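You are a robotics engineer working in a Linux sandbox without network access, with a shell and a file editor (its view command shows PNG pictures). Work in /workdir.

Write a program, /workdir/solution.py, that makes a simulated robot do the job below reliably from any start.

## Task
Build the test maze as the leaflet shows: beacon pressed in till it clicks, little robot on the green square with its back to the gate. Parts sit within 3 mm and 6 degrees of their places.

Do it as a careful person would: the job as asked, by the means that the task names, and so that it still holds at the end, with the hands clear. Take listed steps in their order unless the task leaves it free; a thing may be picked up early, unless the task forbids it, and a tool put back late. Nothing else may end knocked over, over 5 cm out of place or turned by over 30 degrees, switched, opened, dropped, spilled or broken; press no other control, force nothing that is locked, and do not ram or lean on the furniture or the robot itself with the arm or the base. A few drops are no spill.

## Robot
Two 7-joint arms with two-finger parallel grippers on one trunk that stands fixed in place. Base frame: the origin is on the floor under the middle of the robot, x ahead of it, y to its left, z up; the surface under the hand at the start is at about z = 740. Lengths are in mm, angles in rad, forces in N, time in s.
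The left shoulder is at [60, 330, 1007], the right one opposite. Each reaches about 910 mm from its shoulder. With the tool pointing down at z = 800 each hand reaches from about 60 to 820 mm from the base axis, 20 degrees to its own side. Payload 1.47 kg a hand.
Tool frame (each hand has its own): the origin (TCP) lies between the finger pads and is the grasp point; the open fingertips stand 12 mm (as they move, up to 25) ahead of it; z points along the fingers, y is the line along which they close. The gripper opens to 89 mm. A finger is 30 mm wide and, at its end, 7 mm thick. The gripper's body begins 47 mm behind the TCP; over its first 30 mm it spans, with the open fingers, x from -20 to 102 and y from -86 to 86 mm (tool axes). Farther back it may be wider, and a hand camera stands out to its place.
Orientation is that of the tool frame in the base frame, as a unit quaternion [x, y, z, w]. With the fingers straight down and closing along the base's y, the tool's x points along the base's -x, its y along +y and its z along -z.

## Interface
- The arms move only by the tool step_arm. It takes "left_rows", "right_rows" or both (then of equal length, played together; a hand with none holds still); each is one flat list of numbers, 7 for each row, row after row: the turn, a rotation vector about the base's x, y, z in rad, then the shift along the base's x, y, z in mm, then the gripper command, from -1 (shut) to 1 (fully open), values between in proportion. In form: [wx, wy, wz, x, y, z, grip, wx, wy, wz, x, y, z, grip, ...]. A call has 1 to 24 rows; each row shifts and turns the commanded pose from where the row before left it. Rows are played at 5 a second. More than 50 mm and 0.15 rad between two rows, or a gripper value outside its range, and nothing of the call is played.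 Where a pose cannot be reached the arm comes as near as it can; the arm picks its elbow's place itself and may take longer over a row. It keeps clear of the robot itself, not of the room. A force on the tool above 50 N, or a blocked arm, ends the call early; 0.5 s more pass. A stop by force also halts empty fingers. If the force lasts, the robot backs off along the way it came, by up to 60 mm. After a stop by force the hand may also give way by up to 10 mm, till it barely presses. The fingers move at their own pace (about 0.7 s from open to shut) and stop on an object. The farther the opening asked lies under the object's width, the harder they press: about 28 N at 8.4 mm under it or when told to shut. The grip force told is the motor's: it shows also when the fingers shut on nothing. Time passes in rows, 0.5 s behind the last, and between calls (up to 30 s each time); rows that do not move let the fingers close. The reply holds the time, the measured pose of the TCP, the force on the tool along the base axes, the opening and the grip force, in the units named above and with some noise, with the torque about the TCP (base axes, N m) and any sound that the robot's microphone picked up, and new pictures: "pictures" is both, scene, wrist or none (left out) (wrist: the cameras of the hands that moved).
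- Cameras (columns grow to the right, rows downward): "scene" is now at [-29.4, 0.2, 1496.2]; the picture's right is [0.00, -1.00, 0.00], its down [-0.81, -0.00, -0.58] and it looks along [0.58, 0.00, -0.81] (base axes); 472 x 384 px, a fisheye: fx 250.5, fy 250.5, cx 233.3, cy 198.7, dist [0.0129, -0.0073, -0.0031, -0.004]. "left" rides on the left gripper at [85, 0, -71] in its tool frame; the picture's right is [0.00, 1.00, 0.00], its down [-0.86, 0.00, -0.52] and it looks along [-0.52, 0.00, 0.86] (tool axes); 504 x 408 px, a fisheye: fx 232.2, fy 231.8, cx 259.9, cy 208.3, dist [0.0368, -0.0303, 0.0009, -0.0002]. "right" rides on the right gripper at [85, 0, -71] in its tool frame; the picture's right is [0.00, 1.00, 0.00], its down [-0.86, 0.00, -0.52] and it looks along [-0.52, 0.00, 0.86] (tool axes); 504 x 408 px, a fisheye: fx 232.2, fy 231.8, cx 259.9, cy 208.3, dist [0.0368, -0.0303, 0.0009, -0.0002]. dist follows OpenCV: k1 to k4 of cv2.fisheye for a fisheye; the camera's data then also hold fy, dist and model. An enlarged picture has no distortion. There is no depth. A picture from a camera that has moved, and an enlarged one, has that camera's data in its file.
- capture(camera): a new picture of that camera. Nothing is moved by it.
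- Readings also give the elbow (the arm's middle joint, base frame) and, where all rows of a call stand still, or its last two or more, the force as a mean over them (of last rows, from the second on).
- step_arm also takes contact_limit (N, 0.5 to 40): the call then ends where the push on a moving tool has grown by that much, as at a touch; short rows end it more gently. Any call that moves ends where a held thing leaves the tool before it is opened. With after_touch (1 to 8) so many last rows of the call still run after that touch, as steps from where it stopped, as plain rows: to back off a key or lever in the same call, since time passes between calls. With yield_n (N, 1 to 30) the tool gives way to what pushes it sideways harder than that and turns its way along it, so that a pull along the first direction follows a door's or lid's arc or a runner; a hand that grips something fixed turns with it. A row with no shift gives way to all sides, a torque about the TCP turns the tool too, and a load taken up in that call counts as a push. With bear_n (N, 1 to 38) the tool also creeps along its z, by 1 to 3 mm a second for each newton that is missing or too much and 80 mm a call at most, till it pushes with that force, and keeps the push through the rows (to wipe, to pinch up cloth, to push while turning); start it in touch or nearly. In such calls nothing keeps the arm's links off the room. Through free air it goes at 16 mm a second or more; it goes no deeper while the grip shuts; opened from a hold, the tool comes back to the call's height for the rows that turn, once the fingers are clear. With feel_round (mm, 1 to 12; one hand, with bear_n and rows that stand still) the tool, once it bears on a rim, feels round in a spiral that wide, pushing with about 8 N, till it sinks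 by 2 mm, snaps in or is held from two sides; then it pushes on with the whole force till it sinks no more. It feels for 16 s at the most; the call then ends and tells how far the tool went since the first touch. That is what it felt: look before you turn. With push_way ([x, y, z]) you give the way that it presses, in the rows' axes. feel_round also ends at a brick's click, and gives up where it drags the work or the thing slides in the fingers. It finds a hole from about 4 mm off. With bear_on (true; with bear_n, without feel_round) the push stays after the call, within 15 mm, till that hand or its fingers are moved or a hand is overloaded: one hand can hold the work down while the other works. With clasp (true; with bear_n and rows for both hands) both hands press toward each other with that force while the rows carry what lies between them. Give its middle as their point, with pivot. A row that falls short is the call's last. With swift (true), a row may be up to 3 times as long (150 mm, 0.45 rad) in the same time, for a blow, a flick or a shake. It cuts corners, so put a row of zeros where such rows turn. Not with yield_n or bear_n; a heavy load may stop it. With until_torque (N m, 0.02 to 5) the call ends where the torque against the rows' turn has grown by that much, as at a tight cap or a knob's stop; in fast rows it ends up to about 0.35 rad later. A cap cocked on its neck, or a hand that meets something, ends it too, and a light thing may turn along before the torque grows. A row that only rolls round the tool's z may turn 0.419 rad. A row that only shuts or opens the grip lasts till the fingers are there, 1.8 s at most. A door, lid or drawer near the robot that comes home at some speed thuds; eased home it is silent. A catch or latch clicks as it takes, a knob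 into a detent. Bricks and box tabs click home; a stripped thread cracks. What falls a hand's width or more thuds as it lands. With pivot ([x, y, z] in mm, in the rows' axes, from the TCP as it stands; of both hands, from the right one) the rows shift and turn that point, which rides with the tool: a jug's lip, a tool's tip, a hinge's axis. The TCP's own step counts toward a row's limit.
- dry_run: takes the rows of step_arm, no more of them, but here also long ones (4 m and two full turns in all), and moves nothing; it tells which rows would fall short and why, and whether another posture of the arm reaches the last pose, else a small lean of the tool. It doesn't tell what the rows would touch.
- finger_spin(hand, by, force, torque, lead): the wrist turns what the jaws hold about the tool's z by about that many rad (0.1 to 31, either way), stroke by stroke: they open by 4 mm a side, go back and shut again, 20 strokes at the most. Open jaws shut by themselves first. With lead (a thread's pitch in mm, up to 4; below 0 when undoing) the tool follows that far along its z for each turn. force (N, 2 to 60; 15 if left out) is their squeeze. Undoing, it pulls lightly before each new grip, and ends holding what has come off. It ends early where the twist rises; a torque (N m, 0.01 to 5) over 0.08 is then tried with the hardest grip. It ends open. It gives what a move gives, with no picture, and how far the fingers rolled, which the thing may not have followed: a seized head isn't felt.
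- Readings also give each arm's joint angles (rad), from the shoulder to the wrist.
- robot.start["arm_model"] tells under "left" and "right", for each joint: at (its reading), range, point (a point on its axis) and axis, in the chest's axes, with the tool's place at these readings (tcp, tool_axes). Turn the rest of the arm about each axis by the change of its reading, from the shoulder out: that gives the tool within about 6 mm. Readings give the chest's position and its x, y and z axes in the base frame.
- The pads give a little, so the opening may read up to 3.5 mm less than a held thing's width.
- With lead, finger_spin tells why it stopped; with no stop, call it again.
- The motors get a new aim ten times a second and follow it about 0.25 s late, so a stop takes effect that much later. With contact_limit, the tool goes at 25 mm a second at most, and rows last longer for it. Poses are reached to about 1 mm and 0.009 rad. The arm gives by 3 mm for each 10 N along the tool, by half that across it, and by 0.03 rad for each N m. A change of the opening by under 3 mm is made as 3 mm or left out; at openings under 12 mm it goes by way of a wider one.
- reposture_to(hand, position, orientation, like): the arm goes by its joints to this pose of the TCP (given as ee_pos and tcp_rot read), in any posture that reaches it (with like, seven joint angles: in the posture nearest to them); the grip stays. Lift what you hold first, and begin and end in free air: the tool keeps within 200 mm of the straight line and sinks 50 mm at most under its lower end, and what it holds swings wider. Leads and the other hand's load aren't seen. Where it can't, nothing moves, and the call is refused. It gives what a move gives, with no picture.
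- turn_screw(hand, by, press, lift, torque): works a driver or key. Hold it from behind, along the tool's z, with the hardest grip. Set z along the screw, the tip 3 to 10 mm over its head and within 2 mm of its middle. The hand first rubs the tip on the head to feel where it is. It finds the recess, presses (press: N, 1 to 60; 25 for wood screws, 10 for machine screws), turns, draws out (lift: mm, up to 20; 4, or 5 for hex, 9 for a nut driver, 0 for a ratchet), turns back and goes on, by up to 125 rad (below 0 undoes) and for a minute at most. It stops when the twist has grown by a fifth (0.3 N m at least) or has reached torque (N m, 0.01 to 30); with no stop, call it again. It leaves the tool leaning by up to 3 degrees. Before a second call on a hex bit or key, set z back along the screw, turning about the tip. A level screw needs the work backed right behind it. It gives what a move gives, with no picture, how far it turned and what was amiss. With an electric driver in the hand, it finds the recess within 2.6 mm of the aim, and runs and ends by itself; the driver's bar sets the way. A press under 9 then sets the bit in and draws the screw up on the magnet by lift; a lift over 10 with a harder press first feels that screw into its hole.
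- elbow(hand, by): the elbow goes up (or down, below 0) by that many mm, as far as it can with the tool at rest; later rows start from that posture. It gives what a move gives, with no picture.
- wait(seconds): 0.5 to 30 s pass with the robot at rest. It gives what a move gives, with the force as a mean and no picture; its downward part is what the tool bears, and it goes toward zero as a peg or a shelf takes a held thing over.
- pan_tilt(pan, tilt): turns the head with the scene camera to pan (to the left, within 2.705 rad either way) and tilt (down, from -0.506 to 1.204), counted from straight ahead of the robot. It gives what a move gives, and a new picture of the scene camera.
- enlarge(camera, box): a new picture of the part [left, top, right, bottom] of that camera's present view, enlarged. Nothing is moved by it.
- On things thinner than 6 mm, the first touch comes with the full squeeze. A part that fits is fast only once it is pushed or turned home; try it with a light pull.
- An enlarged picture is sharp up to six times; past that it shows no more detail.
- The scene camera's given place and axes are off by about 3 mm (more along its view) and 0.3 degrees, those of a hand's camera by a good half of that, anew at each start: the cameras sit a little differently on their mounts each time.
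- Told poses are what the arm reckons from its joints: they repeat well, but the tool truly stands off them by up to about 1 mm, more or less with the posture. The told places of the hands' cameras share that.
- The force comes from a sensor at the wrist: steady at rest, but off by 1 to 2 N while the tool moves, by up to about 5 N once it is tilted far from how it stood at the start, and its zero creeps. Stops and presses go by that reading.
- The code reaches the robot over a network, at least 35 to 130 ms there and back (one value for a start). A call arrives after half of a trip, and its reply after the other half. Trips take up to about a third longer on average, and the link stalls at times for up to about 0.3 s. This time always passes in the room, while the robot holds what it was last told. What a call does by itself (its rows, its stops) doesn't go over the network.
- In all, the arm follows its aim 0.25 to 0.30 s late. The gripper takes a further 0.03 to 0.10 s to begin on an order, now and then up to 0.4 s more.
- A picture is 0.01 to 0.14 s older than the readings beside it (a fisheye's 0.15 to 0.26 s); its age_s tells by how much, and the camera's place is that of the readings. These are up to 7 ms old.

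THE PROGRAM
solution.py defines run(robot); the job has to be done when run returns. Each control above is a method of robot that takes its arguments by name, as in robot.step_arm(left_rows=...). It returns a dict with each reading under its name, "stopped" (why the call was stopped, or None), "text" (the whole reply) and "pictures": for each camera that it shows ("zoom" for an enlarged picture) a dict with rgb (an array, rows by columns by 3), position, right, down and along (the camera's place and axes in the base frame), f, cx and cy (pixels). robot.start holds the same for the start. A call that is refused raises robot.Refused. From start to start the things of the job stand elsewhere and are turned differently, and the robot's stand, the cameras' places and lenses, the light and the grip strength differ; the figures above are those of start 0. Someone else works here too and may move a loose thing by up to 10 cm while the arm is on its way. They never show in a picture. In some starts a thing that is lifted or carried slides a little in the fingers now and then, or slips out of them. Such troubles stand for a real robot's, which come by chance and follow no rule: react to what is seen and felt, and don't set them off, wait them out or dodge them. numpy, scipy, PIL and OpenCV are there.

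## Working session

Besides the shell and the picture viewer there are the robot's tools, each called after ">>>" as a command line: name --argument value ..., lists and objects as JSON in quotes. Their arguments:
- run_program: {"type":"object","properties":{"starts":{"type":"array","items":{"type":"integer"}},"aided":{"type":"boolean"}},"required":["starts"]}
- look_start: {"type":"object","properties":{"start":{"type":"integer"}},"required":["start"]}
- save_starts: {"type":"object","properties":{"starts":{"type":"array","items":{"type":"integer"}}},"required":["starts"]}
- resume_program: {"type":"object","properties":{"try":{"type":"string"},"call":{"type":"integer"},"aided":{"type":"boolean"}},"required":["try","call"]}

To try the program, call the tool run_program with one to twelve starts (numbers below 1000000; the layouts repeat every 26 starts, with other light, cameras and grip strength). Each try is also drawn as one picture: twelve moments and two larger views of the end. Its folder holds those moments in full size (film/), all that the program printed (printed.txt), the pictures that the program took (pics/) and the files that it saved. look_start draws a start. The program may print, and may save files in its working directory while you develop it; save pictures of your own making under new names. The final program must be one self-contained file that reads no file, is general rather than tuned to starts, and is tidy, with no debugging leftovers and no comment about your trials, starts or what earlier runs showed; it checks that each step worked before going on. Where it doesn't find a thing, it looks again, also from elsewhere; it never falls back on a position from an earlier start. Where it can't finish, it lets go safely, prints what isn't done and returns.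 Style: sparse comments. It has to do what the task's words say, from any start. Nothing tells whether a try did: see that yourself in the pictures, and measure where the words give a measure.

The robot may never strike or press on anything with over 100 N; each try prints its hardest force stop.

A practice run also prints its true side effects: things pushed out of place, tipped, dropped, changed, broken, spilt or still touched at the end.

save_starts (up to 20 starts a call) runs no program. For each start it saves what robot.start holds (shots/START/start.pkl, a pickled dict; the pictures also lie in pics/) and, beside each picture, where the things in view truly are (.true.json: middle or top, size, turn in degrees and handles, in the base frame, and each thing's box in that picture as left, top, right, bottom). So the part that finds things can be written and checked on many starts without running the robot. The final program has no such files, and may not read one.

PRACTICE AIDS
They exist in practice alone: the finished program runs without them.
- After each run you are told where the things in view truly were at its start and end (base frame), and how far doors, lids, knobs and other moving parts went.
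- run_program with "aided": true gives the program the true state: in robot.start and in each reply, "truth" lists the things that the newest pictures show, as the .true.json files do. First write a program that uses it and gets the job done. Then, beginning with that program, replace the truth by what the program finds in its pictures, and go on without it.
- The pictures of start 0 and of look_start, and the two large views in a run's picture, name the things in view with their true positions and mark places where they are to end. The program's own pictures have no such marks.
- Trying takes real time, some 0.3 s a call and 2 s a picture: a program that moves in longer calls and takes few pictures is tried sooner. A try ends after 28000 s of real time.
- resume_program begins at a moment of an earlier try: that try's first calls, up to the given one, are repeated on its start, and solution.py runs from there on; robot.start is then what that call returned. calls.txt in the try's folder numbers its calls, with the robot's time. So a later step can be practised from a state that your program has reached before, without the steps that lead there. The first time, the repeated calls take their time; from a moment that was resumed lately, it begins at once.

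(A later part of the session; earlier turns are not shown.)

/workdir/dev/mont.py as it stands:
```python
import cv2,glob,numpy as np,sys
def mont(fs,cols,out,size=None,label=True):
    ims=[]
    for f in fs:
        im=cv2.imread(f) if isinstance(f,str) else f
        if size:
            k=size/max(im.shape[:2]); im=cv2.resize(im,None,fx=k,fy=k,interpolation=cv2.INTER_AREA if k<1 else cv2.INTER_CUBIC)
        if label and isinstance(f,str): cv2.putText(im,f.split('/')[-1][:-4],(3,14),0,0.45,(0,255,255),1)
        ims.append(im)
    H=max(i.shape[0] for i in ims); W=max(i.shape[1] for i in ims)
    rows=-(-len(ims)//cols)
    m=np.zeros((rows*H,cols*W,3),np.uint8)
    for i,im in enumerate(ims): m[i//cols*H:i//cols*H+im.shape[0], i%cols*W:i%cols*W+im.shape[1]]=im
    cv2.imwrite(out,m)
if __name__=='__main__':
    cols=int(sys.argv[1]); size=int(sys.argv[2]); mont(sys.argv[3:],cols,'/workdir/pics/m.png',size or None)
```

>>> run_program --starts '[1000,1002,1003,1011,1012,1013,1014,1015,1016,1017,1018,1019]'

```text
start 1000: the program ran to its end; ended at 1149 s after 643 calls; force stops 0; side effects: none; picture: runs/059_start1000/film.png
truly, at the start (base frame, mm): maze post middle [778.0, 445.0, 763.0], turned 125.0 degrees; maze post middle [533.0, 557.0, 763.0], turned 26.0 degrees; maze post middle [550.0, 448.0, 763.0], turned -61.0 degrees; maze post middle [335.0, 367.0, 763.0], turned 141.0 degrees; maze post middle [345.0, 85.0, 763.0], turned 29.0 degrees; maze post middle [435.0, -25.0, 763.0], turned 92.0 degrees; maze wall middle [484.0, -157.0, 758.0], turned 157.0 degrees; maze wall middle [443.0, -253.0, 762.0], turned 22.0 degrees; maze wall middle [593.0, -183.0, 745.0], turned 174.0 degrees; maze wall middle [469.0, -319.0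, 758.0], turned 179.0 degrees; maze wall middle [696.0, -161.0, 758.0], turned 35.0 degrees; maze wall middle [631.0, -347.0, 758.0], turned 73.0 degrees; green gate middle [338.0, -28.0, 758.0], turned -153.0 degrees; little robot middle [326.0, 179.0, 766.0], turned -53.0 degrees; beacon middle [644.0, 275.0, 752.0], turned 61.0 degrees; wall holder middle [615.0, -250.0, 747.0], turned -90.0 degrees
truly, at the end (base frame, mm): maze post middle [574.0, 134.0, 768.0], turned -1.0 degrees; maze post middle [658.0, 134.0, 768.0], turned -90.0 degrees; maze post middle [658.0, 50.0, 768.0], turned -90.0 degrees; maze post middle [574.0, -34.0, 768.0], turned 179.0 degrees; maze post middle [658.0, -34.0, 768.0], turned 0.0 degrees; maze wall middle [658.0, 176.0, 773.0], turned 90.0 degrees; maze wall middle [659.0, 92.0, 773.0], turned -90.0 degrees; maze wall middle [617.0, 49.0, 773.0], turned -180.0 degrees; maze wall middle [574.0, 8.0, 773.0], turned -89.0 degrees; maze wall middle [532.0, 134.0, 773.0], turned 0.0 degrees; maze wall middle [658.0, -76.0, 773.0], turned 90.0 degrees; green gate middle [490.0, 176.0, 773.0], turned 90.0 degrees; little robot middle [532.0, 176.0, 781.0], turned -90.0 degrees; beacon middle [700.0, 176.0, 781.0], turned 81.0 degrees
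The wall slipped out.
The wall slipped out.
real 1107 cpu 140 calls 644 clock 1148

start 1002: the program ran to its end; ended at 1003 s after 613 calls; force stops 0; side effects: none; picture: runs/059_start1002/film.png
truly, at the start (base frame, mm): maze post middle [424.0, 410.0, 763.0], turned 33.0 degrees; maze post middle [767.0, 273.0, 763.0], turned 140.0 degrees; maze post middle [359.0, 352.0, 763.0], turned 5.0 degrees; maze post middle [368.0, 234.0, 763.0], turned 91.0 degrees; maze post middle [813.0, 347.0, 763.0], turned 122.0 degrees; maze post middle [624.0, 452.0, 763.0], turned 46.0 degrees; maze wall middle [734.0, -328.0, 763.0], turned 128.0 degrees; maze wall middle [402.0, 18.0, 758.0], turned 3.0 degrees; maze wall middle [526.0, -195.0, 762.0], turned 100.0 degrees; maze wall middle [405.0, -304.0, 758.0], turned -16.0 degrees; maze wall middle [793.0, -154.0, 745.0], turned 99.0 degrees; maze wall middle [783.0, 76.0, 758.0], turned 99.0 degrees; green gate middle [356.0, -113.0, 758.0], turned 39.0 degrees; little robot middle [668.0, 525.0, 766.0], turned -108.0 degrees; beacon middle [704.0, 447.0, 752.0], turned 158.0 degrees; post holder middle [600.0, 350.0, 748.0], turned -90.0 degrees
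truly, at the end (base frame, mm): maze post middle [658.0, 134.0, 768.0], turned -90.0 degrees; maze post middle [574.0, -34.0, 768.0], turned 90.0 degrees; maze post middle [574.0, 50.0, 768.0], turned -90.0 degrees; maze post middle [658.0, -34.0, 768.0], turned -90.0 degrees; maze post middle [658.0, 50.0, 768.0], turned 0.0 degrees; maze post middle [574.0, 134.0, 768.0], turned 0.0 degrees; maze wall middle [575.0, 8.0, 773.0], turned -90.0 degrees; maze wall middle [659.0, 92.0, 773.0], turned 90.0 degrees; maze wall middle [659.0, 176.0, 773.0], turned 90.0 degrees; maze wall middle [658.0, -76.0, 773.0], turned -90.0 degrees; maze wall middle [617.0, 51.0, 773.0], turned 0.0 degrees; maze wall middle [532.0, 134.0, 773.0], turned 0.0 degrees; green gate middle [490.0, 176.0, 773.0], turned 90.0 degrees; little robot middle [533.0, 175.0, 781.0], turned -90.0 degrees; beacon middle [700.0, 176.0, 781.0], turned 179.0 degrees
The grasp of the gate at [527, 144, 791] failed.
real 1017 cpu 133 calls 614 clock 1003

start 1003: the program ran to its end; ended at 848 s after 524 calls; force stops 0; side effects: none; picture: runs/059_start1003/film.png
truly, at the start (base frame, mm): maze post middle [398.0, 321.0, 763.0], turned -104.0 degrees; maze post middle [418.0, 414.0, 763.0], turned 67.0 degrees; maze post middle [467.0, 237.0, 763.0], turned 165.0 degrees; maze post middle [593.0, 398.0, 763.0], turned -140.0 degrees; maze post middle [739.0, 239.0, 763.0], turned 174.0 degrees; maze post middle [769.0, 171.0, 763.0], turned -153.0 degrees; maze wall middle [831.0, -350.0, 758.0], turned -85.0 degrees; maze wall middle [477.0, -447.0, 758.0], turned -174.0 degrees; maze wall middle [656.0, -467.0, 758.0], turned 5.0 degrees; maze wall middle [382.0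, -148.0, 758.0], turned 159.0 degrees; maze wall middle [586.0, -265.0, 758.0], turned -45.0 degrees; maze wall middle [793.0, -431.0, 758.0], turned 152.0 degrees; green gate middle [330.0, -303.0, 758.0], turned 31.0 degrees; little robot middle [725.0, 440.0, 766.0], turned 87.0 degrees; wall holder middle [615.0, -350.0, 747.0], turned -90.0 degrees; post holder middle [600.0, 250.0, 748.0], turned -90.0 degrees
truly, at the end (base frame, mm): maze post middle [574.0, -50.0, 768.0], turned -180.0 degrees; maze post middle [574.0, 34.0, 768.0], turned 0.0 degrees; maze post middle [574.0, -134.0, 768.0], turned 89.0 degrees; maze post middle [658.0, 34.0, 768.0], turned -180.0 degrees; maze post middle [658.0, -50.0, 768.0], turned 180.0 degrees; maze post middle [658.0, -134.0, 768.0], turned 180.0 degrees; maze wall middle [617.0, -50.0, 773.0], turned 180.0 degrees; maze wall middle [575.0, -92.0, 773.0], turned -90.0 degrees; maze wall middle [658.0, -176.0, 773.0], turned 90.0 degrees; maze wall middle [658.0, 76.0, 773.0], turned -90.0 degrees; maze wall middle [532.0, 34.0, 773.0], turned 0.0 degrees; maze wall middle [659.0, -9.0, 773.0], turned -90.0 degrees; green gate middle [490.0, 76.0, 773.0], turned 90.0 degrees; little robot middle [533.0, 75.0, 781.0], turned -90.0 degrees; beacon middle [700.0, 76.0, 781.0], turned 157.0 degrees
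real 863 cpu 93 calls 525 clock 848

start 1011: the program ran to its end; ended at 1210 s after 717 calls; force stops 0; side effects: none; picture: runs/059_start1011/film.png
truly, at the start (base frame, mm): maze post middle [556.0, 338.0, 763.0], turned -123.0 degrees; maze post middle [615.0, 482.0, 763.0], turned -111.0 degrees; maze post middle [483.0, 186.0, 763.0], turned 2.0 degrees; maze post middle [484.0, 241.0, 763.0], turned -26.0 degrees; maze post middle [842.0, 358.0, 763.0], turned 71.0 degrees; maze post middle [847.0, 320.0, 763.0], turned 157.0 degrees; maze wall middle [463.0, -250.0, 758.0], turned -18.0 degrees; maze wall middle [535.0, -58.0, 758.0], turned -163.0 degrees; maze wall middle [882.0, -130.0, 758.0], turned 80.0 degrees; maze wall middle [736.0, -122.0, 758.0], turned 174.0 degrees; maze wall middle [491.0, 32.0, 758.0], turned -44.0 degrees; maze wall middle [732.0, -324.0, 758.0], turned -66.0 degrees; green gate middle [659.0, -123.0, 745.0], turned -23.0 degrees; little robot middle [494.0, 114.0, 766.0], turned 72.0 degrees; beacon middle [447.0, 336.0, 752.0], turned -69.0 degrees; wall holder middle [715.0, -200.0, 747.0], turned -90.0 degrees
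truly, at the end (base frame, mm): maze post middle [674.0, 100.0, 768.0], turned -90.0 degrees; maze post middle [674.0, 184.0, 768.0], turned 180.0 degrees; maze post middle [758.0, 16.0, 768.0], turned 90.0 degrees; maze post middle [674.0, 16.0, 768.0], turned 0.0 degrees; maze post middle [758.0, 184.0, 768.0], turned 90.0 degrees; maze post middle [758.0, 100.0, 768.0], turned -90.0 degrees; maze wall middle [758.0, -26.0, 773.0], turned -90.0 degrees; maze wall middle [632.0, 183.0, 773.0], turned 180.0 degrees; maze wall middle [717.0, 100.0, 773.0], turned 0.0 degrees; maze wall middle [758.0, 226.0, 773.0], turned 90.0 degrees; maze wall middle [758.0, 142.0, 773.0], turned -90.0 degrees; maze wall middle [674.0, 58.0, 773.0], turned 90.0 degrees; green gate middle [590.0, 226.0, 773.0], turned 90.0 degrees; little robot middle [634.0, 225.0, 781.0], turned -90.0 degrees; beacon middle [800.0, 226.0, 781.0], turned -144.0 degrees
The post slipped out.
The post slipped out.
The wall does not go in.
real 1225 cpu 181 calls 718 clock 1210

start 1012: the program ran to its end; ended at 962 s after 570 calls; force stops 0; side effects: none; picture: runs/059_start1012/film.png
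truly, at the start (base frame, mm): maze post middle [443.0, -109.0, 763.0], turned 148.0 degrees; maze post middle [751.0, 281.0, 763.0], turned 79.0 degrees; maze post middle [435.0, 105.0, 763.0], turned 70.0 degrees; maze post middle [473.0, 338.0, 763.0], turned 118.0 degrees; maze post middle [526.0, 105.0, 763.0], turned 144.0 degrees; maze post middle [672.0, 340.0, 763.0], turned 161.0 degrees; maze wall middle [323.0, -281.0, 758.0], turned 173.0 degrees; maze wall middle [594.0, -322.0, 758.0], turned -170.0 degrees; maze wall middle [867.0, -344.0, 758.0], turned -175.0 degrees; maze wall middle [429.0, -332.0, 758.0], turned -60.0 degrees; maze wall middle [628.0, -553.0, 758.0], turned 6.0 degrees; maze wall middle [828.0, -432.0, 758.0], turned -8.0 degrees; green gate middle [677.0, -340.0, 764.0], turned 98.0 degrees; little robot middle [572.0, 344.0, 766.0], turned 161.0 degrees; beacon middle [802.0, 207.0, 752.0], turned -93.0 degrees; wall holder middle [615.0, -400.0, 747.0], turned -90.0 degrees
truly, at the end (base frame, mm): maze post middle [658.0, -184.0, 768.0], turned 180.0 degrees; maze post middle [574.0, -100.0, 768.0], turned 0.0 degrees; maze post middle [574.0, -184.0, 768.0], turned 0.0 degrees; maze post middle [658.0, -16.0, 768.0], turned -90.0 degrees; maze post middle [658.0, -100.0, 768.0], turned 90.0 degrees; maze post middle [574.0, -16.0, 768.0], turned -180.0 degrees; maze wall middle [658.0, 26.0, 773.0], turned -90.0 degrees; maze wall middle [533.0, -15.0, 773.0], turned -180.0 degrees; maze wall middle [617.0, -99.0, 773.0], turned 180.0 degrees; maze wall middle [658.0, -58.0, 773.0], turned -90.0 degrees; maze wall middle [658.0, -226.0, 773.0], turned 90.0 degrees; maze wall middle [574.0, -142.0, 773.0], turned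 90.0 degrees; green gate middle [490.0, 26.0, 773.0], turned 90.0 degrees; little robot middle [533.0, 26.0, 781.0], turned -90.0 degrees; beacon middle [700.0, 26.0, 781.0], turned -156.0 degrees
The wall slipped out.
The wall slipped out.
real 1014 cpu 125 calls 571 clock 962

start 1013: the program ran to its end; ended at 1107 s after 672 calls; force stops 0; side effects: none; picture: runs/059_start1013/film.png
truly, at the start (base frame, mm): maze post middle [419.0, 144.0, 763.0], turned 157.0 degrees; maze post middle [427.0, 253.0, 763.0], turned 153.0 degrees; maze post middle [406.0, 181.0, 763.0], turned -116.0 degrees; maze post middle [522.0, 426.0, 763.0], turned -17.0 degrees; maze post middle [637.0, 445.0, 763.0], turned 31.0 degrees; maze post middle [333.0, 356.0, 763.0], turned 105.0 degrees; maze wall middle [442.0, 49.0, 758.0], turned -131.0 degrees; maze wall middle [336.0, -142.0, 758.0], turned -131.0 degrees; maze wall middle [869.0, -335.0, 758.0], turned -43.0 degrees; maze wall middle [839.0, -219.0, 758.0], turned -2.0 degrees; maze wall middle [761.0, -353.0, 758.0], turned 167.0 degrees; maze wall middle [787.0, -101.0, 758.0], turned -90.0 degrees; green gate middle [281.0, -112.0, 758.0], turned 92.0 degrees; little robot middle [837.0, 350.0, 766.0], turned 22.0 degrees; beacon middle [649.0, 283.0, 752.0], turned -173.0 degrees; wall holder middle [615.0, -250.0, 747.0], turned -90.0 degrees
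truly, at the end (base frame, mm): maze post middle [658.0, -34.0, 768.0], turned 0.0 degrees; maze post middle [658.0, 50.0, 768.0], turned -90.0 degrees; maze post middle [574.0, -34.0, 768.0], turned -180.0 degrees; maze post middle [658.0, 134.0, 768.0], turned -90.0 degrees; maze post middle [574.0, 134.0, 768.0], turned 1.0 degrees; maze post middle [574.0, 50.0, 768.0], turned 0.0 degrees; maze wall middle [658.0, 176.0, 773.0], turned -90.0 degrees; maze wall middle [659.0, 92.0, 773.0], turned -90.0 degrees; maze wall middle [574.0, 8.0, 773.0], turned 91.0 degrees; maze wall middle [532.0, 134.0, 773.0], turned 0.0 degrees; maze wall middle [658.0, -77.0, 773.0], turned -90.0 degrees; maze wall middle [616.0, 50.0, 773.0], turned 180.0 degrees; green gate middle [490.0, 176.0, 773.0], turned 90.0 degrees; little robot middle [534.0, 175.0, 781.0], turned -90.0 degrees; beacon middle [700.0, 176.0, 781.0], turned 166.0 degrees
The arm has no free way.
The gate could not be held over its place.
real 1090 cpu 130 calls 673 clock 1107

start 1014: the program ran to its end; ended at 944 s after 549 calls; force stops 0; side effects: none; picture: runs/059_start1014/film.png
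truly, at the start (base frame, mm): maze post middle [413.0, 236.0, 763.0], turned 91.0 degrees; maze post middle [562.0, 420.0, 763.0], turned -31.0 degrees; maze post middle [638.0, 397.0, 763.0], turned -11.0 degrees; maze post middle [707.0, 224.0, 763.0], turned 160.0 degrees; maze post middle [746.0, 238.0, 763.0], turned -23.0 degrees; maze post middle [439.0, 303.0, 763.0], turned 137.0 degrees; maze wall middle [389.0, -220.0, 758.0], turned 60.0 degrees; maze wall middle [698.0, -238.0, 763.0], turned -59.0 degrees; maze wall middle [874.0, -180.0, 758.0], turned 118.0 degrees; maze wall middle [480.0, -211.0, 758.0], turned 35.0 degrees; maze wall middle [376.0, -325.0, 758.0], turned 87.0 degrees; maze wall middle [786.0, -277.0, 758.0], turned -78.0 degrees; green gate middle [464.0, -304.0, 758.0], turned -93.0 degrees; little robot middle [530.0, 497.0, 766.0], turned 47.0 degrees; beacon middle [435.0, 416.0, 752.0], turned -176.0 degrees; wall holder middle [615.0, -300.0, 747.0], turned -90.0 degrees
truly, at the end (base frame, mm): maze post middle [574.0, -84.0, 768.0], turned 0.0 degrees; maze post middle [574.0, 84.0, 768.0], turned 0.0 degrees; maze post middle [658.0, 84.0, 768.0], turned 0.0 degrees; maze post middle [658.0, -84.0, 768.0], turned 180.0 degrees; maze post middle [658.0, 0.0, 768.0], turned 0.0 degrees; maze post middle [574.0, 0.0, 768.0], turned -180.0 degrees; maze wall middle [659.0, 43.0, 773.0], turned 90.0 degrees; maze wall middle [658.0, 126.0, 773.0], turned 90.0 degrees; maze wall middle [616.0, 0.0, 773.0], turned 180.0 degrees; maze wall middle [533.0, 84.0, 773.0], turned 0.0 degrees; maze wall middle [658.0, -126.0, 773.0], turned 90.0 degrees; maze wall middle [575.0, -41.0, 773.0], turned -90.0 degrees; green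 gate middle [490.0, 126.0, 773.0], turned -90.0 degrees; little robot middle [534.0, 125.0, 781.0], turned -90.0 degrees; beacon middle [700.0, 126.0, 781.0], turned -151.0 degrees
real 920 cpu 98 calls 550 clock 944

start 1015: the program ran to its end; ended at 867 s after 527 calls; force stops 0; side effects: none; picture: runs/059_start1015/film.png
truly, at the start (base frame, mm): maze post middle [748.0, 246.0, 763.0], turned 142.0 degrees; maze post middle [675.0, 217.0, 763.0], turned 169.0 degrees; maze post middle [642.0, 451.0, 763.0], turned 90.0 degrees; maze post middle [447.0, 315.0, 763.0], turned -40.0 degrees; maze post middle [555.0, 427.0, 763.0], turned 101.0 degrees; maze post middle [600.0, 421.0, 763.0], turned 86.0 degrees; maze wall middle [418.0, 63.0, 758.0], turned -100.0 degrees; maze wall middle [367.0, -252.0, 758.0], turned -115.0 degrees; maze wall middle [552.0, -223.0, 758.0], turned 159.0 degrees; maze wall middle [721.0, -432.0, 758.0], turned 73.0 degrees; maze wall middle [895.0, -265.0, 758.0], turned -113.0 degrees; maze wall middle [748.0, -223.0, 762.0], turned 74.0 degrees; green gate middle [534.0, -372.0, 745.0], turned -175.0 degrees; little robot middle [401.0, 368.0, 766.0], turned -82.0 degrees; beacon middle [557.0, 203.0, 752.0], turned 88.0 degrees; wall holder middle [615.0, -300.0, 747.0], turned -90.0 degrees
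truly, at the end (base frame, mm): maze post middle [574.0, -84.0, 768.0], turned 90.0 degrees; maze post middle [658.0, -84.0, 768.0], turned 180.0 degrees; maze post middle [574.0, 84.0, 768.0], turned 90.0 degrees; maze post middle [658.0, 0.0, 768.0], turned 90.0 degrees; maze post middle [658.0, 84.0, 768.0], turned 90.0 degrees; maze post middle [574.0, 0.0, 768.0], turned 90.0 degrees; maze wall middle [658.0, 126.0, 773.0], turned -91.0 degrees; maze wall middle [617.0, 0.0, 773.0], turned -1.0 degrees; maze wall middle [658.0, 43.0, 773.0], turned -90.0 degrees; maze wall middle [659.0, -125.0, 773.0], turned 90.0 degrees; maze wall middle [574.0, -42.0, 773.0], turned -90.0 degrees; maze wall middle [532.0, 84.0, 773.0], turned 0.0 degrees; green gate middle [490.0, 126.0, 773.0], turned 90.0 degrees; little robot middle [534.0, 126.0, 781.0], turned -90.0 degrees; beacon middle [700.0, 126.0, 781.0], turned -170.0 degrees
real 882 cpu 91 calls 528 clock 867

start 1016: the program ran to its end; ended at 921 s after 554 calls; force stops 0; side effects: none; picture: runs/059_start1016/film.png
truly, at the start (base frame, mm): maze post middle [547.0, 422.0, 763.0], turned 140.0 degrees; maze post middle [655.0, 450.0, 763.0], turned -129.0 degrees; maze post middle [589.0, 395.0, 763.0], turned 64.0 degrees; maze post middle [396.0, 38.0, 763.0], turned -135.0 degrees; maze post middle [608.0, 214.0, 763.0], turned -92.0 degrees; maze post middle [502.0, 425.0, 763.0], turned 134.0 degrees; maze wall middle [439.0, -296.0, 745.0], turned -62.0 degrees; maze wall middle [536.0, -439.0, 758.0], turned -132.0 degrees; maze wall middle [868.0, -225.0, 758.0], turned 136.0 degrees; maze wall middle [368.0, -129.0, 758.0], turned 113.0 degrees; maze wall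 middle [488.0, -227.0, 758.0], turned 1.0 degrees; maze wall middle [632.0, -384.0, 758.0], turned 170.0 degrees; green gate middle [711.0, -221.0, 758.0], turned -8.0 degrees; little robot middle [338.0, 115.0, 766.0], turned 171.0 degrees; beacon middle [762.0, 351.0, 752.0], turned 24.0 degrees; wall holder middle [615.0, -300.0, 747.0], turned -90.0 degrees
truly, at the end (base frame, mm): maze post middle [574.0, 0.0, 768.0], turned 90.0 degrees; maze post middle [574.0, 84.0, 768.0], turned 180.0 degrees; maze post middle [658.0, 0.0, 768.0], turned 90.0 degrees; maze post middle [658.0, -84.0, 768.0], turned 90.0 degrees; maze post middle [574.0, -84.0, 768.0], turned -1.0 degrees; maze post middle [658.0, 84.0, 768.0], turned 90.0 degrees; maze wall middle [617.0, 0.0, 773.0], turned 0.0 degrees; maze wall middle [659.0, -126.0, 773.0], turned -90.0 degrees; maze wall middle [575.0, -42.0, 773.0], turned 90.0 degrees; maze wall middle [658.0, 126.0, 773.0], turned 89.0 degrees; maze wall middle [658.0, 42.0, 773.0], turned 91.0 degrees; maze wall middle [533.0, 84.0, 773.0], turned 180.0 degrees; green gate middle [490.0, 126.0, 773.0], turned 90.0 degrees; little robot middle [533.0, 125.0, 781.0], turned -90.0 degrees; beacon middle [700.0, 126.0, 781.0], turned -153.0 degrees
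real 912 cpu 96 calls 555 clock 921

start 1017: the program ran to its end; ended at 1077 s after 651 calls; force stops 0; side effects: none; picture: runs/059_start1017/film.png
truly, at the start (base frame, mm): maze post middle [585.0, 247.0, 763.0], turned -76.0 degrees; maze post middle [691.0, 444.0, 763.0], turned -9.0 degrees; maze post middle [545.0, 497.0, 763.0], turned 54.0 degrees; maze post middle [623.0, 264.0, 763.0], turned 31.0 degrees; maze post middle [738.0, 437.0, 763.0], turned -45.0 degrees; maze post middle [469.0, 328.0, 763.0], turned 43.0 degrees; maze wall middle [416.0, -232.0, 758.0], turned -91.0 degrees; maze wall middle [519.0, -380.0, 758.0], turned 51.0 degrees; maze wall middle [637.0, -313.0, 763.0], turned -138.0 degrees; maze wall middle [584.0, -154.0, 758.0], turned 4.0 degrees; maze wall middle [893.0, -223.0, 758.0], turned -63.0 degrees; maze wall middle [817.0, -212.0, 764.0], turned 5.0 degrees; green gate middle [413.0, -53.0, 758.0], turned -124.0 degrees; little robot middle [422.0, 149.0, 766.0], turned 167.0 degrees; beacon middle [500.0, 109.0, 752.0], turned 73.0 degrees; post holder middle [650.0, 350.0, 748.0], turned -90.0 degrees
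truly, at the end (base frame, mm): maze post middle [708.0, -34.0, 768.0], turned 0.0 degrees; maze post middle [708.0, 134.0, 768.0], turned 2.0 degrees; maze post middle [624.0, 134.0, 768.0], turned 0.0 degrees; maze post middle [624.0, -34.0, 768.0], turned 0.0 degrees; maze post middle [624.0, 50.0, 768.0], turned -180.0 degrees; maze post middle [708.0, 50.0, 768.0], turned -90.0 degrees; maze wall middle [708.0, 92.0, 773.0], turned -90.0 degrees; maze wall middle [709.0, -76.0, 773.0], turned 90.0 degrees; maze wall middle [624.0, 7.0, 773.0], turned -90.0 degrees; maze wall middle [708.0, 176.0, 773.0], turned -90.0 degrees; maze wall middle [667.0, 51.0, 773.0], turned 0.0 degrees; maze wall middle [583.0, 134.0, 773.0], turned 0.0 degrees; green gate middle [540.0, 176.0, 773.0], turned -90.0 degrees; little robot middle [583.0, 176.0, 781.0], turned -90.0 degrees; beacon middle [750.0, 176.0, 781.0], turned 153.0 degrees
The wall does not go in.
real 1072 cpu 119 calls 652 clock 1076

start 1018: the program ran to its end; ended at 878 s after 545 calls; force stops 0; side effects: none; picture: runs/059_start1018/film.png
truly, at the start (base frame, mm): maze post middle [452.0, 195.0, 763.0], turned 55.0 degrees; maze post middle [581.0, 174.0, 748.0], turned -129.0 degrees; maze post middle [698.0, 172.0, 763.0], turned 147.0 degrees; maze post middle [778.0, 123.0, 763.0], turned -138.0 degrees; maze post middle [788.0, -30.0, 763.0], turned 47.0 degrees; maze post middle [316.0, 286.0, 763.0], turned -76.0 degrees; maze wall middle [445.0, -269.0, 758.0], turned 60.0 degrees; maze wall middle [722.0, -271.0, 758.0], turned -166.0 degrees; maze wall middle [442.0, -84.0, 758.0], turned -45.0 degrees; maze wall middle [550.0, -449.0, 758.0], turned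 -136.0 degrees; maze wall middle [611.0, -459.0, 758.0], turned 84.0 degrees; maze wall middle [540.0, -283.0, 763.0], turned -56.0 degrees; green gate middle [366.0, -343.0, 758.0], turned 143.0 degrees; little robot middle [658.0, 444.0, 766.0], turned 144.0 degrees; post holder middle [600.0, 250.0, 748.0], turned -90.0 degrees; wall holder middle [615.0, -350.0, 747.0], turned -90.0 degrees
truly, at the end (base frame, mm): maze post middle [658.0, 34.0, 768.0], turned 90.0 degrees; maze post middle [574.0, -50.0, 768.0], turned 0.0 degrees; maze post middle [658.0, -50.0, 768.0], turned 90.0 degrees; maze post middle [574.0, -134.0, 768.0], turned 180.0 degrees; maze post middle [658.0, -134.0, 768.0], turned 0.0 degrees; maze post middle [574.0, 34.0, 768.0], turned -90.0 degrees; maze wall middle [533.0, 34.0, 773.0], turned 0.0 degrees; maze wall middle [658.0, -8.0, 773.0], turned -89.0 degrees; maze wall middle [658.0, 76.0, 773.0], turned -90.0 degrees; maze wall middle [575.0, -92.0, 773.0], turned -90.0 degrees; maze wall middle [658.0, -176.0, 773.0], turned -90.0 degrees; maze wall middle [617.0, -50.0, 773.0], turned 0.0 degrees; green gate middle [490.0, 76.0, 773.0], turned 90.0 degrees; little robot middle [534.0, 76.0, 781.0], turned -90.0 degrees; beacon middle [700.0, 76.0, 781.0], turned -157.0 degrees
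real 912 cpu 93 calls 546 clock 878

start 1019: the program ran to its end; ended at 878 s after 534 calls; force stops 0; side effects: none; picture: runs/059_start1019/film.png
truly, at the start (base frame, mm): maze post middle [696.0, 392.0, 763.0], turned 35.0 degrees; maze post middle [460.0, 404.0, 763.0], turned -139.0 degrees; maze post middle [765.0, 254.0, 763.0], turned 154.0 degrees; maze post middle [397.0, 54.0, 763.0], turned 81.0 degrees; maze post middle [771.0, 152.0, 763.0], turned 75.0 degrees; maze post middle [776.0, -65.0, 763.0], turned 81.0 degrees; maze wall middle [386.0, -121.0, 758.0], turned 13.0 degrees; maze wall middle [520.0, -251.0, 765.0], turned 80.0 degrees; maze wall middle [447.0, -300.0, 762.0], turned -35.0 degrees; maze wall middle [793.0, -310.0, 745.0], turned 63.0 degrees; maze wall middle [678.0, -214.0, 758.0], turned -168.0 degrees; maze wall middle [529.0, -410.0, 758.0], turned -117.0 degrees; green gate middle [610.0, -366.0, 763.0], turned 78.0 degrees; little robot middle [567.0, 479.0, 766.0], turned 18.0 degrees; beacon middle [420.0, 149.0, 752.0], turned 71.0 degrees; wall holder middle [615.0, -300.0, 747.0], turned -90.0 degrees
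truly, at the end (base frame, mm): maze post middle [658.0, 84.0, 768.0], turned 0.0 degrees; maze post middle [574.0, 84.0, 768.0], turned -180.0 degrees; maze post middle [574.0, 0.0, 768.0], turned -180.0 degrees; maze post middle [574.0, -84.0, 768.0], turned -91.0 degrees; maze post middle [658.0, 0.0, 768.0], turned 90.0 degrees; maze wall middle [658.0, 126.0, 773.0], turned 90.0 degrees; maze wall middle [659.0, 42.0, 773.0], turned 90.0 degrees; maze wall middle [616.0, 0.0, 773.0], turned 180.0 degrees; maze wall middle [575.0, -42.0, 773.0], turned -90.0 degrees; maze wall middle [533.0, 84.0, 773.0], turned -180.0 degrees; maze wall middle [658.0, -125.0, 773.0], turned -90.0 degrees; green gate middle [490.0, 126.0, 773.0], turned -90.0 degrees; little robot middle [532.0, 125.0, 781.0], turned -90.0 degrees; beacon middle [700.0, 126.0, 781.0], turned -119.0 degrees
real 915 cpu 107 calls 535 clock 878
```

```bash
cd /workdir; grep -B32 -A12 "^!! The grasp of the gate" runs/059_start1002/debug.txt | grep -v "fits\|  board\|placed post" | cut -c1-170; echo ------; grep -B12 -A50 "^!! The arm has no free" runs/059_start1013/debug.txt | grep -v "fits\|  board\|placed post\|placed wall" | cut -c1-170; grep -c halving runs/059*/debug.txt
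```

```text
 placed beacon [-0.24 -0.27  0.31] 0.5 0.2 0.83 0.82 all 0.78 rival 0.59
 placed wall [ 0.39  0.12 -0.59] 0.7 0.3 0.92 0.92 all 0.95 rival 0.79
 placed wall [-0.14 -0.11  1.37] 1.4 0.4 0.64 0.67 all 0.88 rival 0.72
 placed wall [-0.11  0.08  0.49] 0.5 1.1 0.61 0.58 all 0.87 rival 0.51
 placed wall [-0.04 -0.14  0.76] 0.8 1.0 0.68 0.66 all 0.89 rival 0.64
 placed wall [ 0.65  0.07 -0.03] 0.7 0.4 0.74 0.76 all 0.91 rival 0.81
 placed wall [0.89 0.12 0.71] 0.9 1.8 0.86 0.83 all 0.95 rival 0.92
 placed robot [ 0.18  1.56 -0.01] 1.6 0.7 0.72 0.68 all 0.58 rival 0.46
 placed gate [-0.48  0.67 -0.2 ] 0.8 0.2 0.87 0.89 all 0.89 rival 0.75
   [k170 review c539]
 placed robot [-0.31  1.59  0.01] 1.6 0.5 0.33 0.59 all 0.80 rival 0.64
   [k171 review c547]
   [k173 inspect c552]
MOVE robot at [548, 191, 780] 29 [('left', 24, 0, 5.0)] 901.8
   [k175 inspect c555]
MOVE robot at [556, 190, 788] 39 [('left', 24, 0, 5.1)] 907.0
   [k177 inspect c558]
MOVE gate at [527, 144, 791] 88 [('right', 36, 0, 7.3)] 916.1
   [k179 inspect c562]
  seen [0. 0. 0.] [0. 0. 0.] 0.47
  descend False [0.33 0.06 0.05]
   [k181 inspect c564]
  seen [0. 0. 0.] [0. 0. 0.] 0.47
  descend False [-0.29  0.35 -0.05]
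  grip 25.6 [ 0.1  0.2 -0.7]
!! The grasp of the gate at [527, 144, 791] failed.
 placed beacon [-0.4  -0.14  0.34] 0.6 0.2 0.83 0.83 all 0.78 rival 0.60
 placed wall [ 0.32 -0.05 -0.32] 0.6 0.6 0.93 0.95 all 0.95 rival 0.79
 placed wall [-0.17  0.07  1.31] 1.3 0.5 0.69 0.68 all 0.88 rival 0.73
 placed wall [-0.01  0.05  0.52] 0.6 1.1 0.57 0.59 all 0.86 rival 0.48
 placed wall [ 0.06 -0.11  0.54] 0.5 0.6 0.62 0.61 all 0.88 rival 0.62
------
   [k061 inspect c223]
  load [-1.18  0.56 -1.15] [-0.8  -0.05  0.87] 0.73
   [k062 load c224]
  descend False [-0.08  0.38  0.22]
  load [-0.02  0.07 -0.15] [-0.17 -0.04  0.18] 0.78
   [k063 load c227]
  descend True [ 0.26 -0.07  5.5 ]
  release 5.0 81.9
   [k065 inspect c234]
MOVE beacon at [353, -279, 751] 90 [('right', 24, 0, 6.0)] 374.0
!! The arm has no free way.
   [k066 review c242]
MOVE beacon at [353, -279, 751] 90 [('left', 24, 0, 1.1), ('right', 24, 0, 4.2)] 382.8
   [k068 inspect c246]
  seen [0.94 0.15 0.11] [0.03 0.03 0.29] 0.76
  descend False [ 0.43 -0.11  0.12]
   [k070 inspect c249]
  seen [ 0.21 -0.26  1.21] [ 0.35  0.23 -0.29] 0.77
  descend False [-0.05 -0.26  0.14]
  grip 23.4 [ 0.3 -0.2 -0.1]
  carried None 0.5251638474242224 [ 0.08 -0.02 -0.11 -0.01  0.1   0.01 -0.06]
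   [k072 inspect c257]
  load [ 0.05 -0.05 -0.05] [-0.08 -0.19  0.28] 0.76
   [k073 load c258]
  descend False [0.28 0.24 0.29]
  load [-0.03 -0.04 -0.24] [-0.03 -0.37  0.11] 0.72
   [k074 load c261]
  descend True [0.37 0.22 6.01]
  release 5.0 33.6
   [k076 inspect c268]
MOVE beacon at [350, -274, 751] 90 [('right', 24, 0, 4.2)] 427.3
   [k078 inspect c276]
  seen [-1.04  1.82 -0.23] [-0.25 -0.51 -0.13] 0.77
  descend False [ 0.62 -0.12  0.29]
   [k080 inspect c279]
  seen [-0.61  1.82  0.12] [ 0.36  0.81 -0.06] 0.78
  descend False [0.73 0.1  0.16]
  grip 24.1 [0.1 0.3 0.4]
  by joints
halving 1.4210569141196414
  load [-0.13  0.03 -0.14] [-0.09 -0.06  0.08] 0.73
   [k081 load c292]
   [k082 aim c292]
 aim [ -2.02  -0.06 -53.8 ] [-0.4  -0.04 -0.23]
  descend False [ 0.01  0.09 -0.36]
  load [ 0.04  0.02 -0.01] [ 0.06  0.05 -0.03] 0.79
   [k083 load c296]
   [k084 aim c296]
runs/059_start1000/debug.txt:0
runs/059_start1002/debug.txt:0
runs/059_start1003/debug.txt:0
runs/059_start1011/debug.txt:0
runs/059_start1012/debug.txt:0
runs/059_start1013/debug.txt:1
runs/059_start1014/debug.txt:0
runs/059_start1015/debug.txt:0
runs/059_start1016/debug.txt:0
runs/059_start1017/debug.txt:0
runs/059_start1018/debug.txt:0
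runs/059_start1019/debug.txt:0
```

```bash
cd /workdir; for s in 1011 1017; do echo == $s; grep -B75 "^!! The wall does not go" runs/059_start$s/debug.txt | grep -v "fits\|placed post\|descend" | cut -c1-150; done
```

```text
== 1011
  board [-0.32 -0.33  0.38] [ 0.12 -0.03  0.1 ] 0.85 0.85
   [k118 aim c378]
 aim [  0.12  -1.2  -38.53] [ 0.68 -0.03 -0.17]
  load [-0.03 -0.07 -0.02] [ 0.01 -0.07 -0.02] 0.96
   [k119 load c382]
  board [-0.2  -0.07 -0.01] [-0.   -0.01 -0.02] 0.85 0.85
   [k120 aim c382]
 aim [-0.2  -0.04 -0.05] [-0.08 -0.01 -0.05]
  load [-0.02 -0.01 -0.  ] [-0.01 -0.05  0.01] 0.89
   [k121 load c385]
 dip 3 30.93492111366902 0.38859050762134373 [-0.4 -0.7  0.7]
 seat 8 [ 0.64  0.45 -0.29] [-0.6 -0.6  1.9]
  release 1.3 12.7
  board [-0.02 -0.1  -0.24] [ 0.08  0.03 -0.01] 0.85 0.85
   [k122 placed c391]
 placed wall [ 0.17  0.83 -0.08] 0.7 1.0 1.00 1.00 all 0.97 rival 0.94
MOVE wall at [464, -250, 757] 0 [('right', 10, 0, 3.4)] 610.1
   [k124 inspect c395]
  seen [-1.37  0.02 -0.04] [ 0.01 -0.   -0.18] 0.94
   [k126 inspect c398]
  seen [-1.45  0.29  0.2 ] [ 0.01 -0.01 -0.06] 0.89
  grip 9.9 [-0.4  0.2  1.1]
  carried None 0.8043851462922456 [-0.    0.01  0.   -0.01 -0.01  0.01  0.  ]
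  load [-2.63  0.04  0.38] [ 0.15 -3.23 -0.16] 0.80
   [k127 load c407]
  board [-0.44  0.62 -0.21] [-0.25  0.02 -0.13] 0.78 0.79
   [k128 aim c407]
 aim [ -0.9   -0.08 -39.85] [ 2.98 -0.   -0.35]
  load [0.01 0.06 0.  ] [ 0.04  0.01 -0.04] 0.90
   [k129 load c411]
  board [0.02 0.5  0.18] [ 0.05 -0.07 -0.01] 0.77 0.77
   [k130 aim c411]
 aim [-0.14  0.46  0.15] [ 0.05 -0.08 -0.07]
  load [ 0.01  0.07 -0.01] [-0.01 -0.02  0.01] 0.68
   [k131 load c415]
 dip 3 33.47331778244245 0.5299926452040692 [0.6 0.5 1.5]
  load [-0.01 -0.01 -0.01] [-0.01  0.01  0.01] 0.80
   [k132 load c418]
  board [0.27 0.1  0.24] [ 0.04 -0.1  -0.03] 0.76 0.76
   [k133 aim c418]
 aim [0.22 0.51 0.06] [-0.44  0.18 -0.21]
  load [0.02 0.   0.01] [-0.02 -0.02  0.02] 0.76
   [k134 load c422]
 dip 3 33.129630126401025 0.3481469600635088 [0.2 0.3 1.8]
  load [-0.   -0.03 -0.03] [ 0.   -0.03 -0.  ] 0.76
   [k135 load c425]
  board [-0.18 -0.25  0.05] [-0.01  0.09  0.08] 0.76 0.76
   [k136 aim c425]
 aim [ 0.13  1.47 -0.06] [-0.32  0.19 -0.13]
  load [-0.01  0.03 -0.04] [ 0.   -0.04  0.  ] 0.78
   [k137 load c429]
 dip 3 33.44194875389644 0.20413706184535763 [0.2 0.6 2.1]
  load [ 0.02 -0.04  0.  ] [-0.01 -0.01  0.01] 0.71
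   [k138 load c432]
  board [-0.5   0.08 -0.2 ] [-0.04  0.05  0.08] 0.77 0.77
   [k139 aim c432]
 aim [-0.05 -1.29 -0.14] [-0.04  0.22 -0.22]
  load [ 0.    0.02 -0.01] [ 0.01 -0.01 -0.01] 0.71
   [k140 load c436]
 dip 3 33.43876811443283 0.3230017122364213 [0.3 0.4 1.5]
!! The wall does not go in.
== 1017
   [k099 aim c334]
 aim [  1.22  -0.31 -38.8 ] [0.05 0.39 0.05]
  load [ 0.15  0.05 -1.23] [ 0.11 -6.   -0.16] 0.75
   [k100 load c338]
  board [ 0.23 -0.34  0.34] [-0.1   0.05 -0.02] 0.84 0.84
   [k101 aim c338]
 aim [-3.74 -0.14 -1.87] [-0.12 -5.95 -0.21]
  load [-0.01 -0.04 -0.02] [ 0.01 -0.1  -0.02] 0.76
   [k102 load c342]
  board [ 0.17 -0.1  -0.1 ] [-0.    0.01 -0.03] 0.82 0.83
   [k103 aim c342]
 aim [ 0.13 -0.12 -0.08] [-0.   -0.09 -0.05]
  load [-0.01 -0.01 -0.03] [ 0.   -0.09 -0.  ] 0.83
   [k104 load c346]
 dip 3 32.717019136548515 0.15504058097015377 [-0.3  0.2  1. ]
 seat 8 [ 0.99  0.55 32.72] [-0.7 -0.1  1.6]
 seat 13 [ 1.14  0.74 32.51] [-0.4 -0.2  1.5]
  load [-0.02  0.03 -0.03] [ 0.02 -0.02 -0.02] 0.78
   [k105 load c349]
 dip 8 32.534202534669134 0.30808436949327317 [-0.4 -0.2  1.5]
  load [0.01 0.02 0.01] [-0.02 -0.03  0.03] 0.80
   [k106 load c352]
  board [ 0.12  0.21 -0.27] [ 0.1  -0.01  0.04] 0.82 0.82
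   [k107 aim c352]
 aim [-0.66 -0.51 -0.07] [-0.    0.54 -0.09]
  load [-0.29  0.02  1.92] [-0.03  6.78  0.03] 0.85
   [k108 load c356]
 dip 3 27.334191076349953 5.381174299594178 [-0.1 -0.1  0.5]
  load [-4.27 -0.05  1.4 ] [-0.08 -4.77  0.12] 0.78
   [k109 load c359]
  board [-0.23  0.08 -0.19] [-0.    0.1   0.03] 0.83 0.83
   [k110 aim c359]
 aim [ 2.62  0.14 -0.22] [0.05 1.47 0.48]
  load [ 0.25  0.01 -0.23] [-0.02  0.11  0.03] 0.66
   [k111 load c363]
  board [-0.02 -0.26  0.19] [-0.09 -0.01 -0.06] 0.84 0.84
   [k112 aim c363]
 aim [ 0.06 -0.05 -0.29] [-0.09  0.1  -0.02]
  load [-0.4   0.04  0.24] [ 0.04 -0.38 -0.05] 0.83
   [k113 load c366]
 dip 3 29.6444779205317 1.0873344223443682 [-0.1  0.   0. ]
 seat 8 [-1.47  0.54 29.26] [-0.8 -0.2  1.6]
 seat 13 [-1.47  0.64 29.06] [-0.9 -0.4  2. ]
  load [ 0.88 -0.06 -0.34] [-0.04  1.04  0.02] 0.80
   [k114 load c369]
 dip 8 29.773938212407984 0.09477946507832706 [-0.9 -0.4  2. ]
  load [-0.15  0.03  0.09] [ 0.   -0.15  0.03] 0.68
   [k115 load c372]
  board [-0.29  0.04 -0.29] [ 0.08  0.05 -0.07] 0.83 0.83
   [k116 aim c372]
 aim [ 1.05 -0.46  0.22] [-0.09  0.35  0.  ]
  load [0.39 0.02 0.23] [-0.08  0.27  0.01] 0.70
   [k117 load c375]
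 dip 3 30.301678913353612 0.5673666974951002 [-0.1 -0.1 -0.1]
 seat 8 [ 0.29 -0.76 30.05] [-0.4 -0.1  0.9]
 seat 13 [ 0.87  0.33 29.88] [0.  0.4 1.4]
  load [ 3.19  0.05 -1.31] [-0.17  3.99  0.05] 0.73
   [k118 load c378]
 dip 8 32.543818168329835 4.078537179480379 [0.  0.4 1.4]
!! The wall does not go in.
```

```bash
cd /workdir; ls runs/059_start1002/k1[6-9]*; d=runs/059_start1002; python3 dev/mont.py 3 500 $d/k173_inspect.jpg $d/k175_inspect.jpg $d/k177_inspect.jpg $d/k179_inspect.jpg $d/k181_inspect.jpg $d/k171_review1.jpg; grep -A70 "^!! The grasp of the gate" $d/debug.txt | grep -v "fits\|  board\|placed post\|placed wall" | cut -c1-170; grep -B75 "k170 review" $d/debug.txt | grep -v "fits\|  board\|placed post\|placed wall" | cut -c1-170
```

```text
runs/059_start1002/k161_inspect.jpg
runs/059_start1002/k163_inspect.jpg
runs/059_start1002/k164_load.jpg
runs/059_start1002/k165_aim.jpg
runs/059_start1002/k166_load.jpg
runs/059_start1002/k167_aim.jpg
runs/059_start1002/k168_load.jpg
runs/059_start1002/k169_placed.jpg
runs/059_start1002/k170_review.jpg
runs/059_start1002/k170_review1.jpg
runs/059_start1002/k170_review2.jpg
runs/059_start1002/k170_review3.jpg
runs/059_start1002/k171_review.jpg
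runs/059_start1002/k171_review1.jpg
runs/059_start1002/k171_review2.jpg
runs/059_start1002/k171_review3.jpg
runs/059_start1002/k173_inspect.jpg
runs/059_start1002/k175_inspect.jpg
runs/059_start1002/k177_inspect.jpg
runs/059_start1002/k179_inspect.jpg
runs/059_start1002/k181_inspect.jpg
runs/059_start1002/k182_review.jpg
runs/059_start1002/k182_review1.jpg
runs/059_start1002/k182_review2.jpg
runs/059_start1002/k182_review3.jpg
runs/059_start1002/k184_inspect.jpg
runs/059_start1002/k186_inspect.jpg
runs/059_start1002/k188_inspect.jpg
runs/059_start1002/k189_load.jpg
runs/059_start1002/k190_aim.jpg
runs/059_start1002/k191_load.jpg
runs/059_start1002/k192_aim.jpg
runs/059_start1002/k193_placed.jpg
runs/059_start1002/k194_review.jpg
runs/059_start1002/k194_review1.jpg
runs/059_start1002/k194_review2.jpg
runs/059_start1002/k194_review3.jpg
!! The grasp of the gate at [527, 144, 791] failed.
 placed beacon [-0.4  -0.14  0.34] 0.6 0.2 0.83 0.83 all 0.78 rival 0.60
 placed gate [-0.35  0.74 -0.21] 0.8 0.4 0.74 0.77 all 0.90 rival 0.73
   [k182 review c576]
MOVE gate at [527, 144, 791] 88 [('left', 10, 0, 7.0)] 949.5
   [k184 inspect c579]
MOVE robot at [560, 189, 780] 0 [('left', 30, 0, 1.4)] 957.6
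   [k186 inspect c583]
  seen [ 0.8  -0.04 -0.15] [0.   0.04 0.22] 0.72
  descend False [-0.02  0.22 -0.25]
   [k188 inspect c586]
  seen [ 0.36  0.43 -0.44] [ 0.04  0.04 -0.16] 0.66
  descend False [ 0.07 -0.05 -0.27]
  grip 29.9 [1.2 0.3 0.2]
  carried None 0.7369906099706299 [-0.11  0.    0.11 -0.   -0.02  0.    0.01]
  load [ 0.03 -0.05  0.01] [0.14 0.14 0.16] 0.64
   [k189 load c595]
   [k190 aim c595]
 aim [  1.34  -0.25 -77.51] [0.12 0.05 0.09]
  descend False [ 0.03 -0.29 -0.21]
  load [-0.07 -0.05  0.04] [ 0.05 -0.05 -0.03] 0.55
   [k191 load c599]
   [k192 aim c599]
 aim [-0.07 -0.46  0.57] [-0.12  0.12 -0.06]
 seat 3 [ 0.18  0.14 -0.72] [ 0.8  0.4 -0.2]
  release 3.0 36.0
   [k193 placed c606]
 placed robot [ 0.17 -0.49 -0.03] 0.5 0.4 0.73 0.73 all 0.81 rival 0.50
 placed beacon [-0.24 -0.3   0.28] 0.5 0.3 0.82 0.82 all 0.79 rival 0.58
 placed gate [-0.47  0.76 -0.12] 0.7 0.9 0.76 0.81 all 0.85 rival 0.70
 placed robot [ 0.19 -0.38 -0.02] 0.4 0.6 0.65 0.65 all 0.58 rival 0.43
   [k194 review c612]
!! real 1017 cpu 133 calls 614 clock 1003
MOVE robot at [669, 525, 765] 0 [('left', 30, 0, 0.3)] 776.0
   [k152 inspect c480]
  seen [-0.5  -0.62  0.03] [-0.03  0.   -0.34] 0.49
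  descend False [-0.01 -0.09  0.05]
   [k154 inspect c483]
  seen [-0.69 -1.3  -0.4 ] [-0.02  0.05 -0.24] 0.58
  descend False [ 0.03  0.11 -0.02]
  grip 29.9 [1.2 0.2 0.6]
  carried None 0.4420993936740238 [-0.07 -0.    0.07 -0.   -0.02  0.    0.01]
  load [ 0.18 -0.16 -0.27] [ 0.22  0.38 -0.2 ] 0.52
   [k155 load c492]
   [k156 aim c492]
 aim [  0.58   0.17 -76.45] [-0.35 -0.35 -0.25]
  descend False [-0.28  0.07 -0.34]
  load [ 0.01  0.07 -0.1 ] [-0.13 -0.12 -0.16] 0.54
   [k157 load c496]
   [k158 aim c496]
 aim [ 0.08 -0.46  0.09] [ 0.19  0.06 -0.3 ]
 seat 3 [ 0.13  0.17 -0.67] [ 0.7  0.1 -0.3]
  release 5.0 40.0
   [k159 placed c503]
 placed robot [ 0.15  1.18 -0.03] 1.2 0.7 0.55 0.74 all 0.63 rival 0.38
MOVE gate at [356, -114, 757] 0 [('left', 10, 0, 5.0)] 824.7
   [k161 inspect c507]
  seen [ 0.12  0.26 -0.02] [0.04 0.01 0.22] 0.89
  descend False [ 0.26 -0.27  0.07]
   [k163 inspect c510]
  seen [0.27 0.33 0.24] [0.06 0.03 0.12] 0.86
  descend False [-0.11 -0.01 -0.49]
  grip 10.1 [ 0.8  0.3 -0.3]
  carried None 0.4320061128528305 [-0.03  0.    0.03 -0.   -0.01  0.    0.01]
  load [ 0.15 -0.04  0.08] [ 0.07 -0.15 -0.06] 0.78
   [k164 load c518]
   [k165 aim c518]
 aim [  0.4   -0.7  -41.37] [-0.42 -0.03 -0.11]
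  descend False [-0.79 -0.06 -0.16]
  load [ 0.04 -0.05 -0.04] [-0.03  0.02  0.09] 0.81
   [k166 load c522]
   [k167 aim c522]
 aim [-0.33  0.39  0.27] [-0.03  0.04  0.05]
  load [ 0.01 -0.11 -0.06] [ 0.09 -0.02  0.09] 0.75
   [k168 load c525]
 dip 3 30.66946229358905 0.5843423327990809 [ 0.3  0.8 -1.1]
 seat 8 [ 0.68  0.06 -0.03] [ 0.7  1.1 -0.8]
  release 1.3 13.0
   [k169 placed c533]
 placed gate [-0.27  1.13 -0.43] 1.0 1.1 0.96 0.96 all 0.95 rival 0.82
 placed beacon [-0.24 -0.27  0.31] 0.5 0.2 0.83 0.82 all 0.78 rival 0.59
 placed robot [ 0.18  1.56 -0.01] 1.6 0.7 0.72 0.68 all 0.58 rival 0.46
 placed gate [-0.48  0.67 -0.2 ] 0.8 0.2 0.87 0.89 all 0.89 rival 0.75
   [k170 review c539]
```

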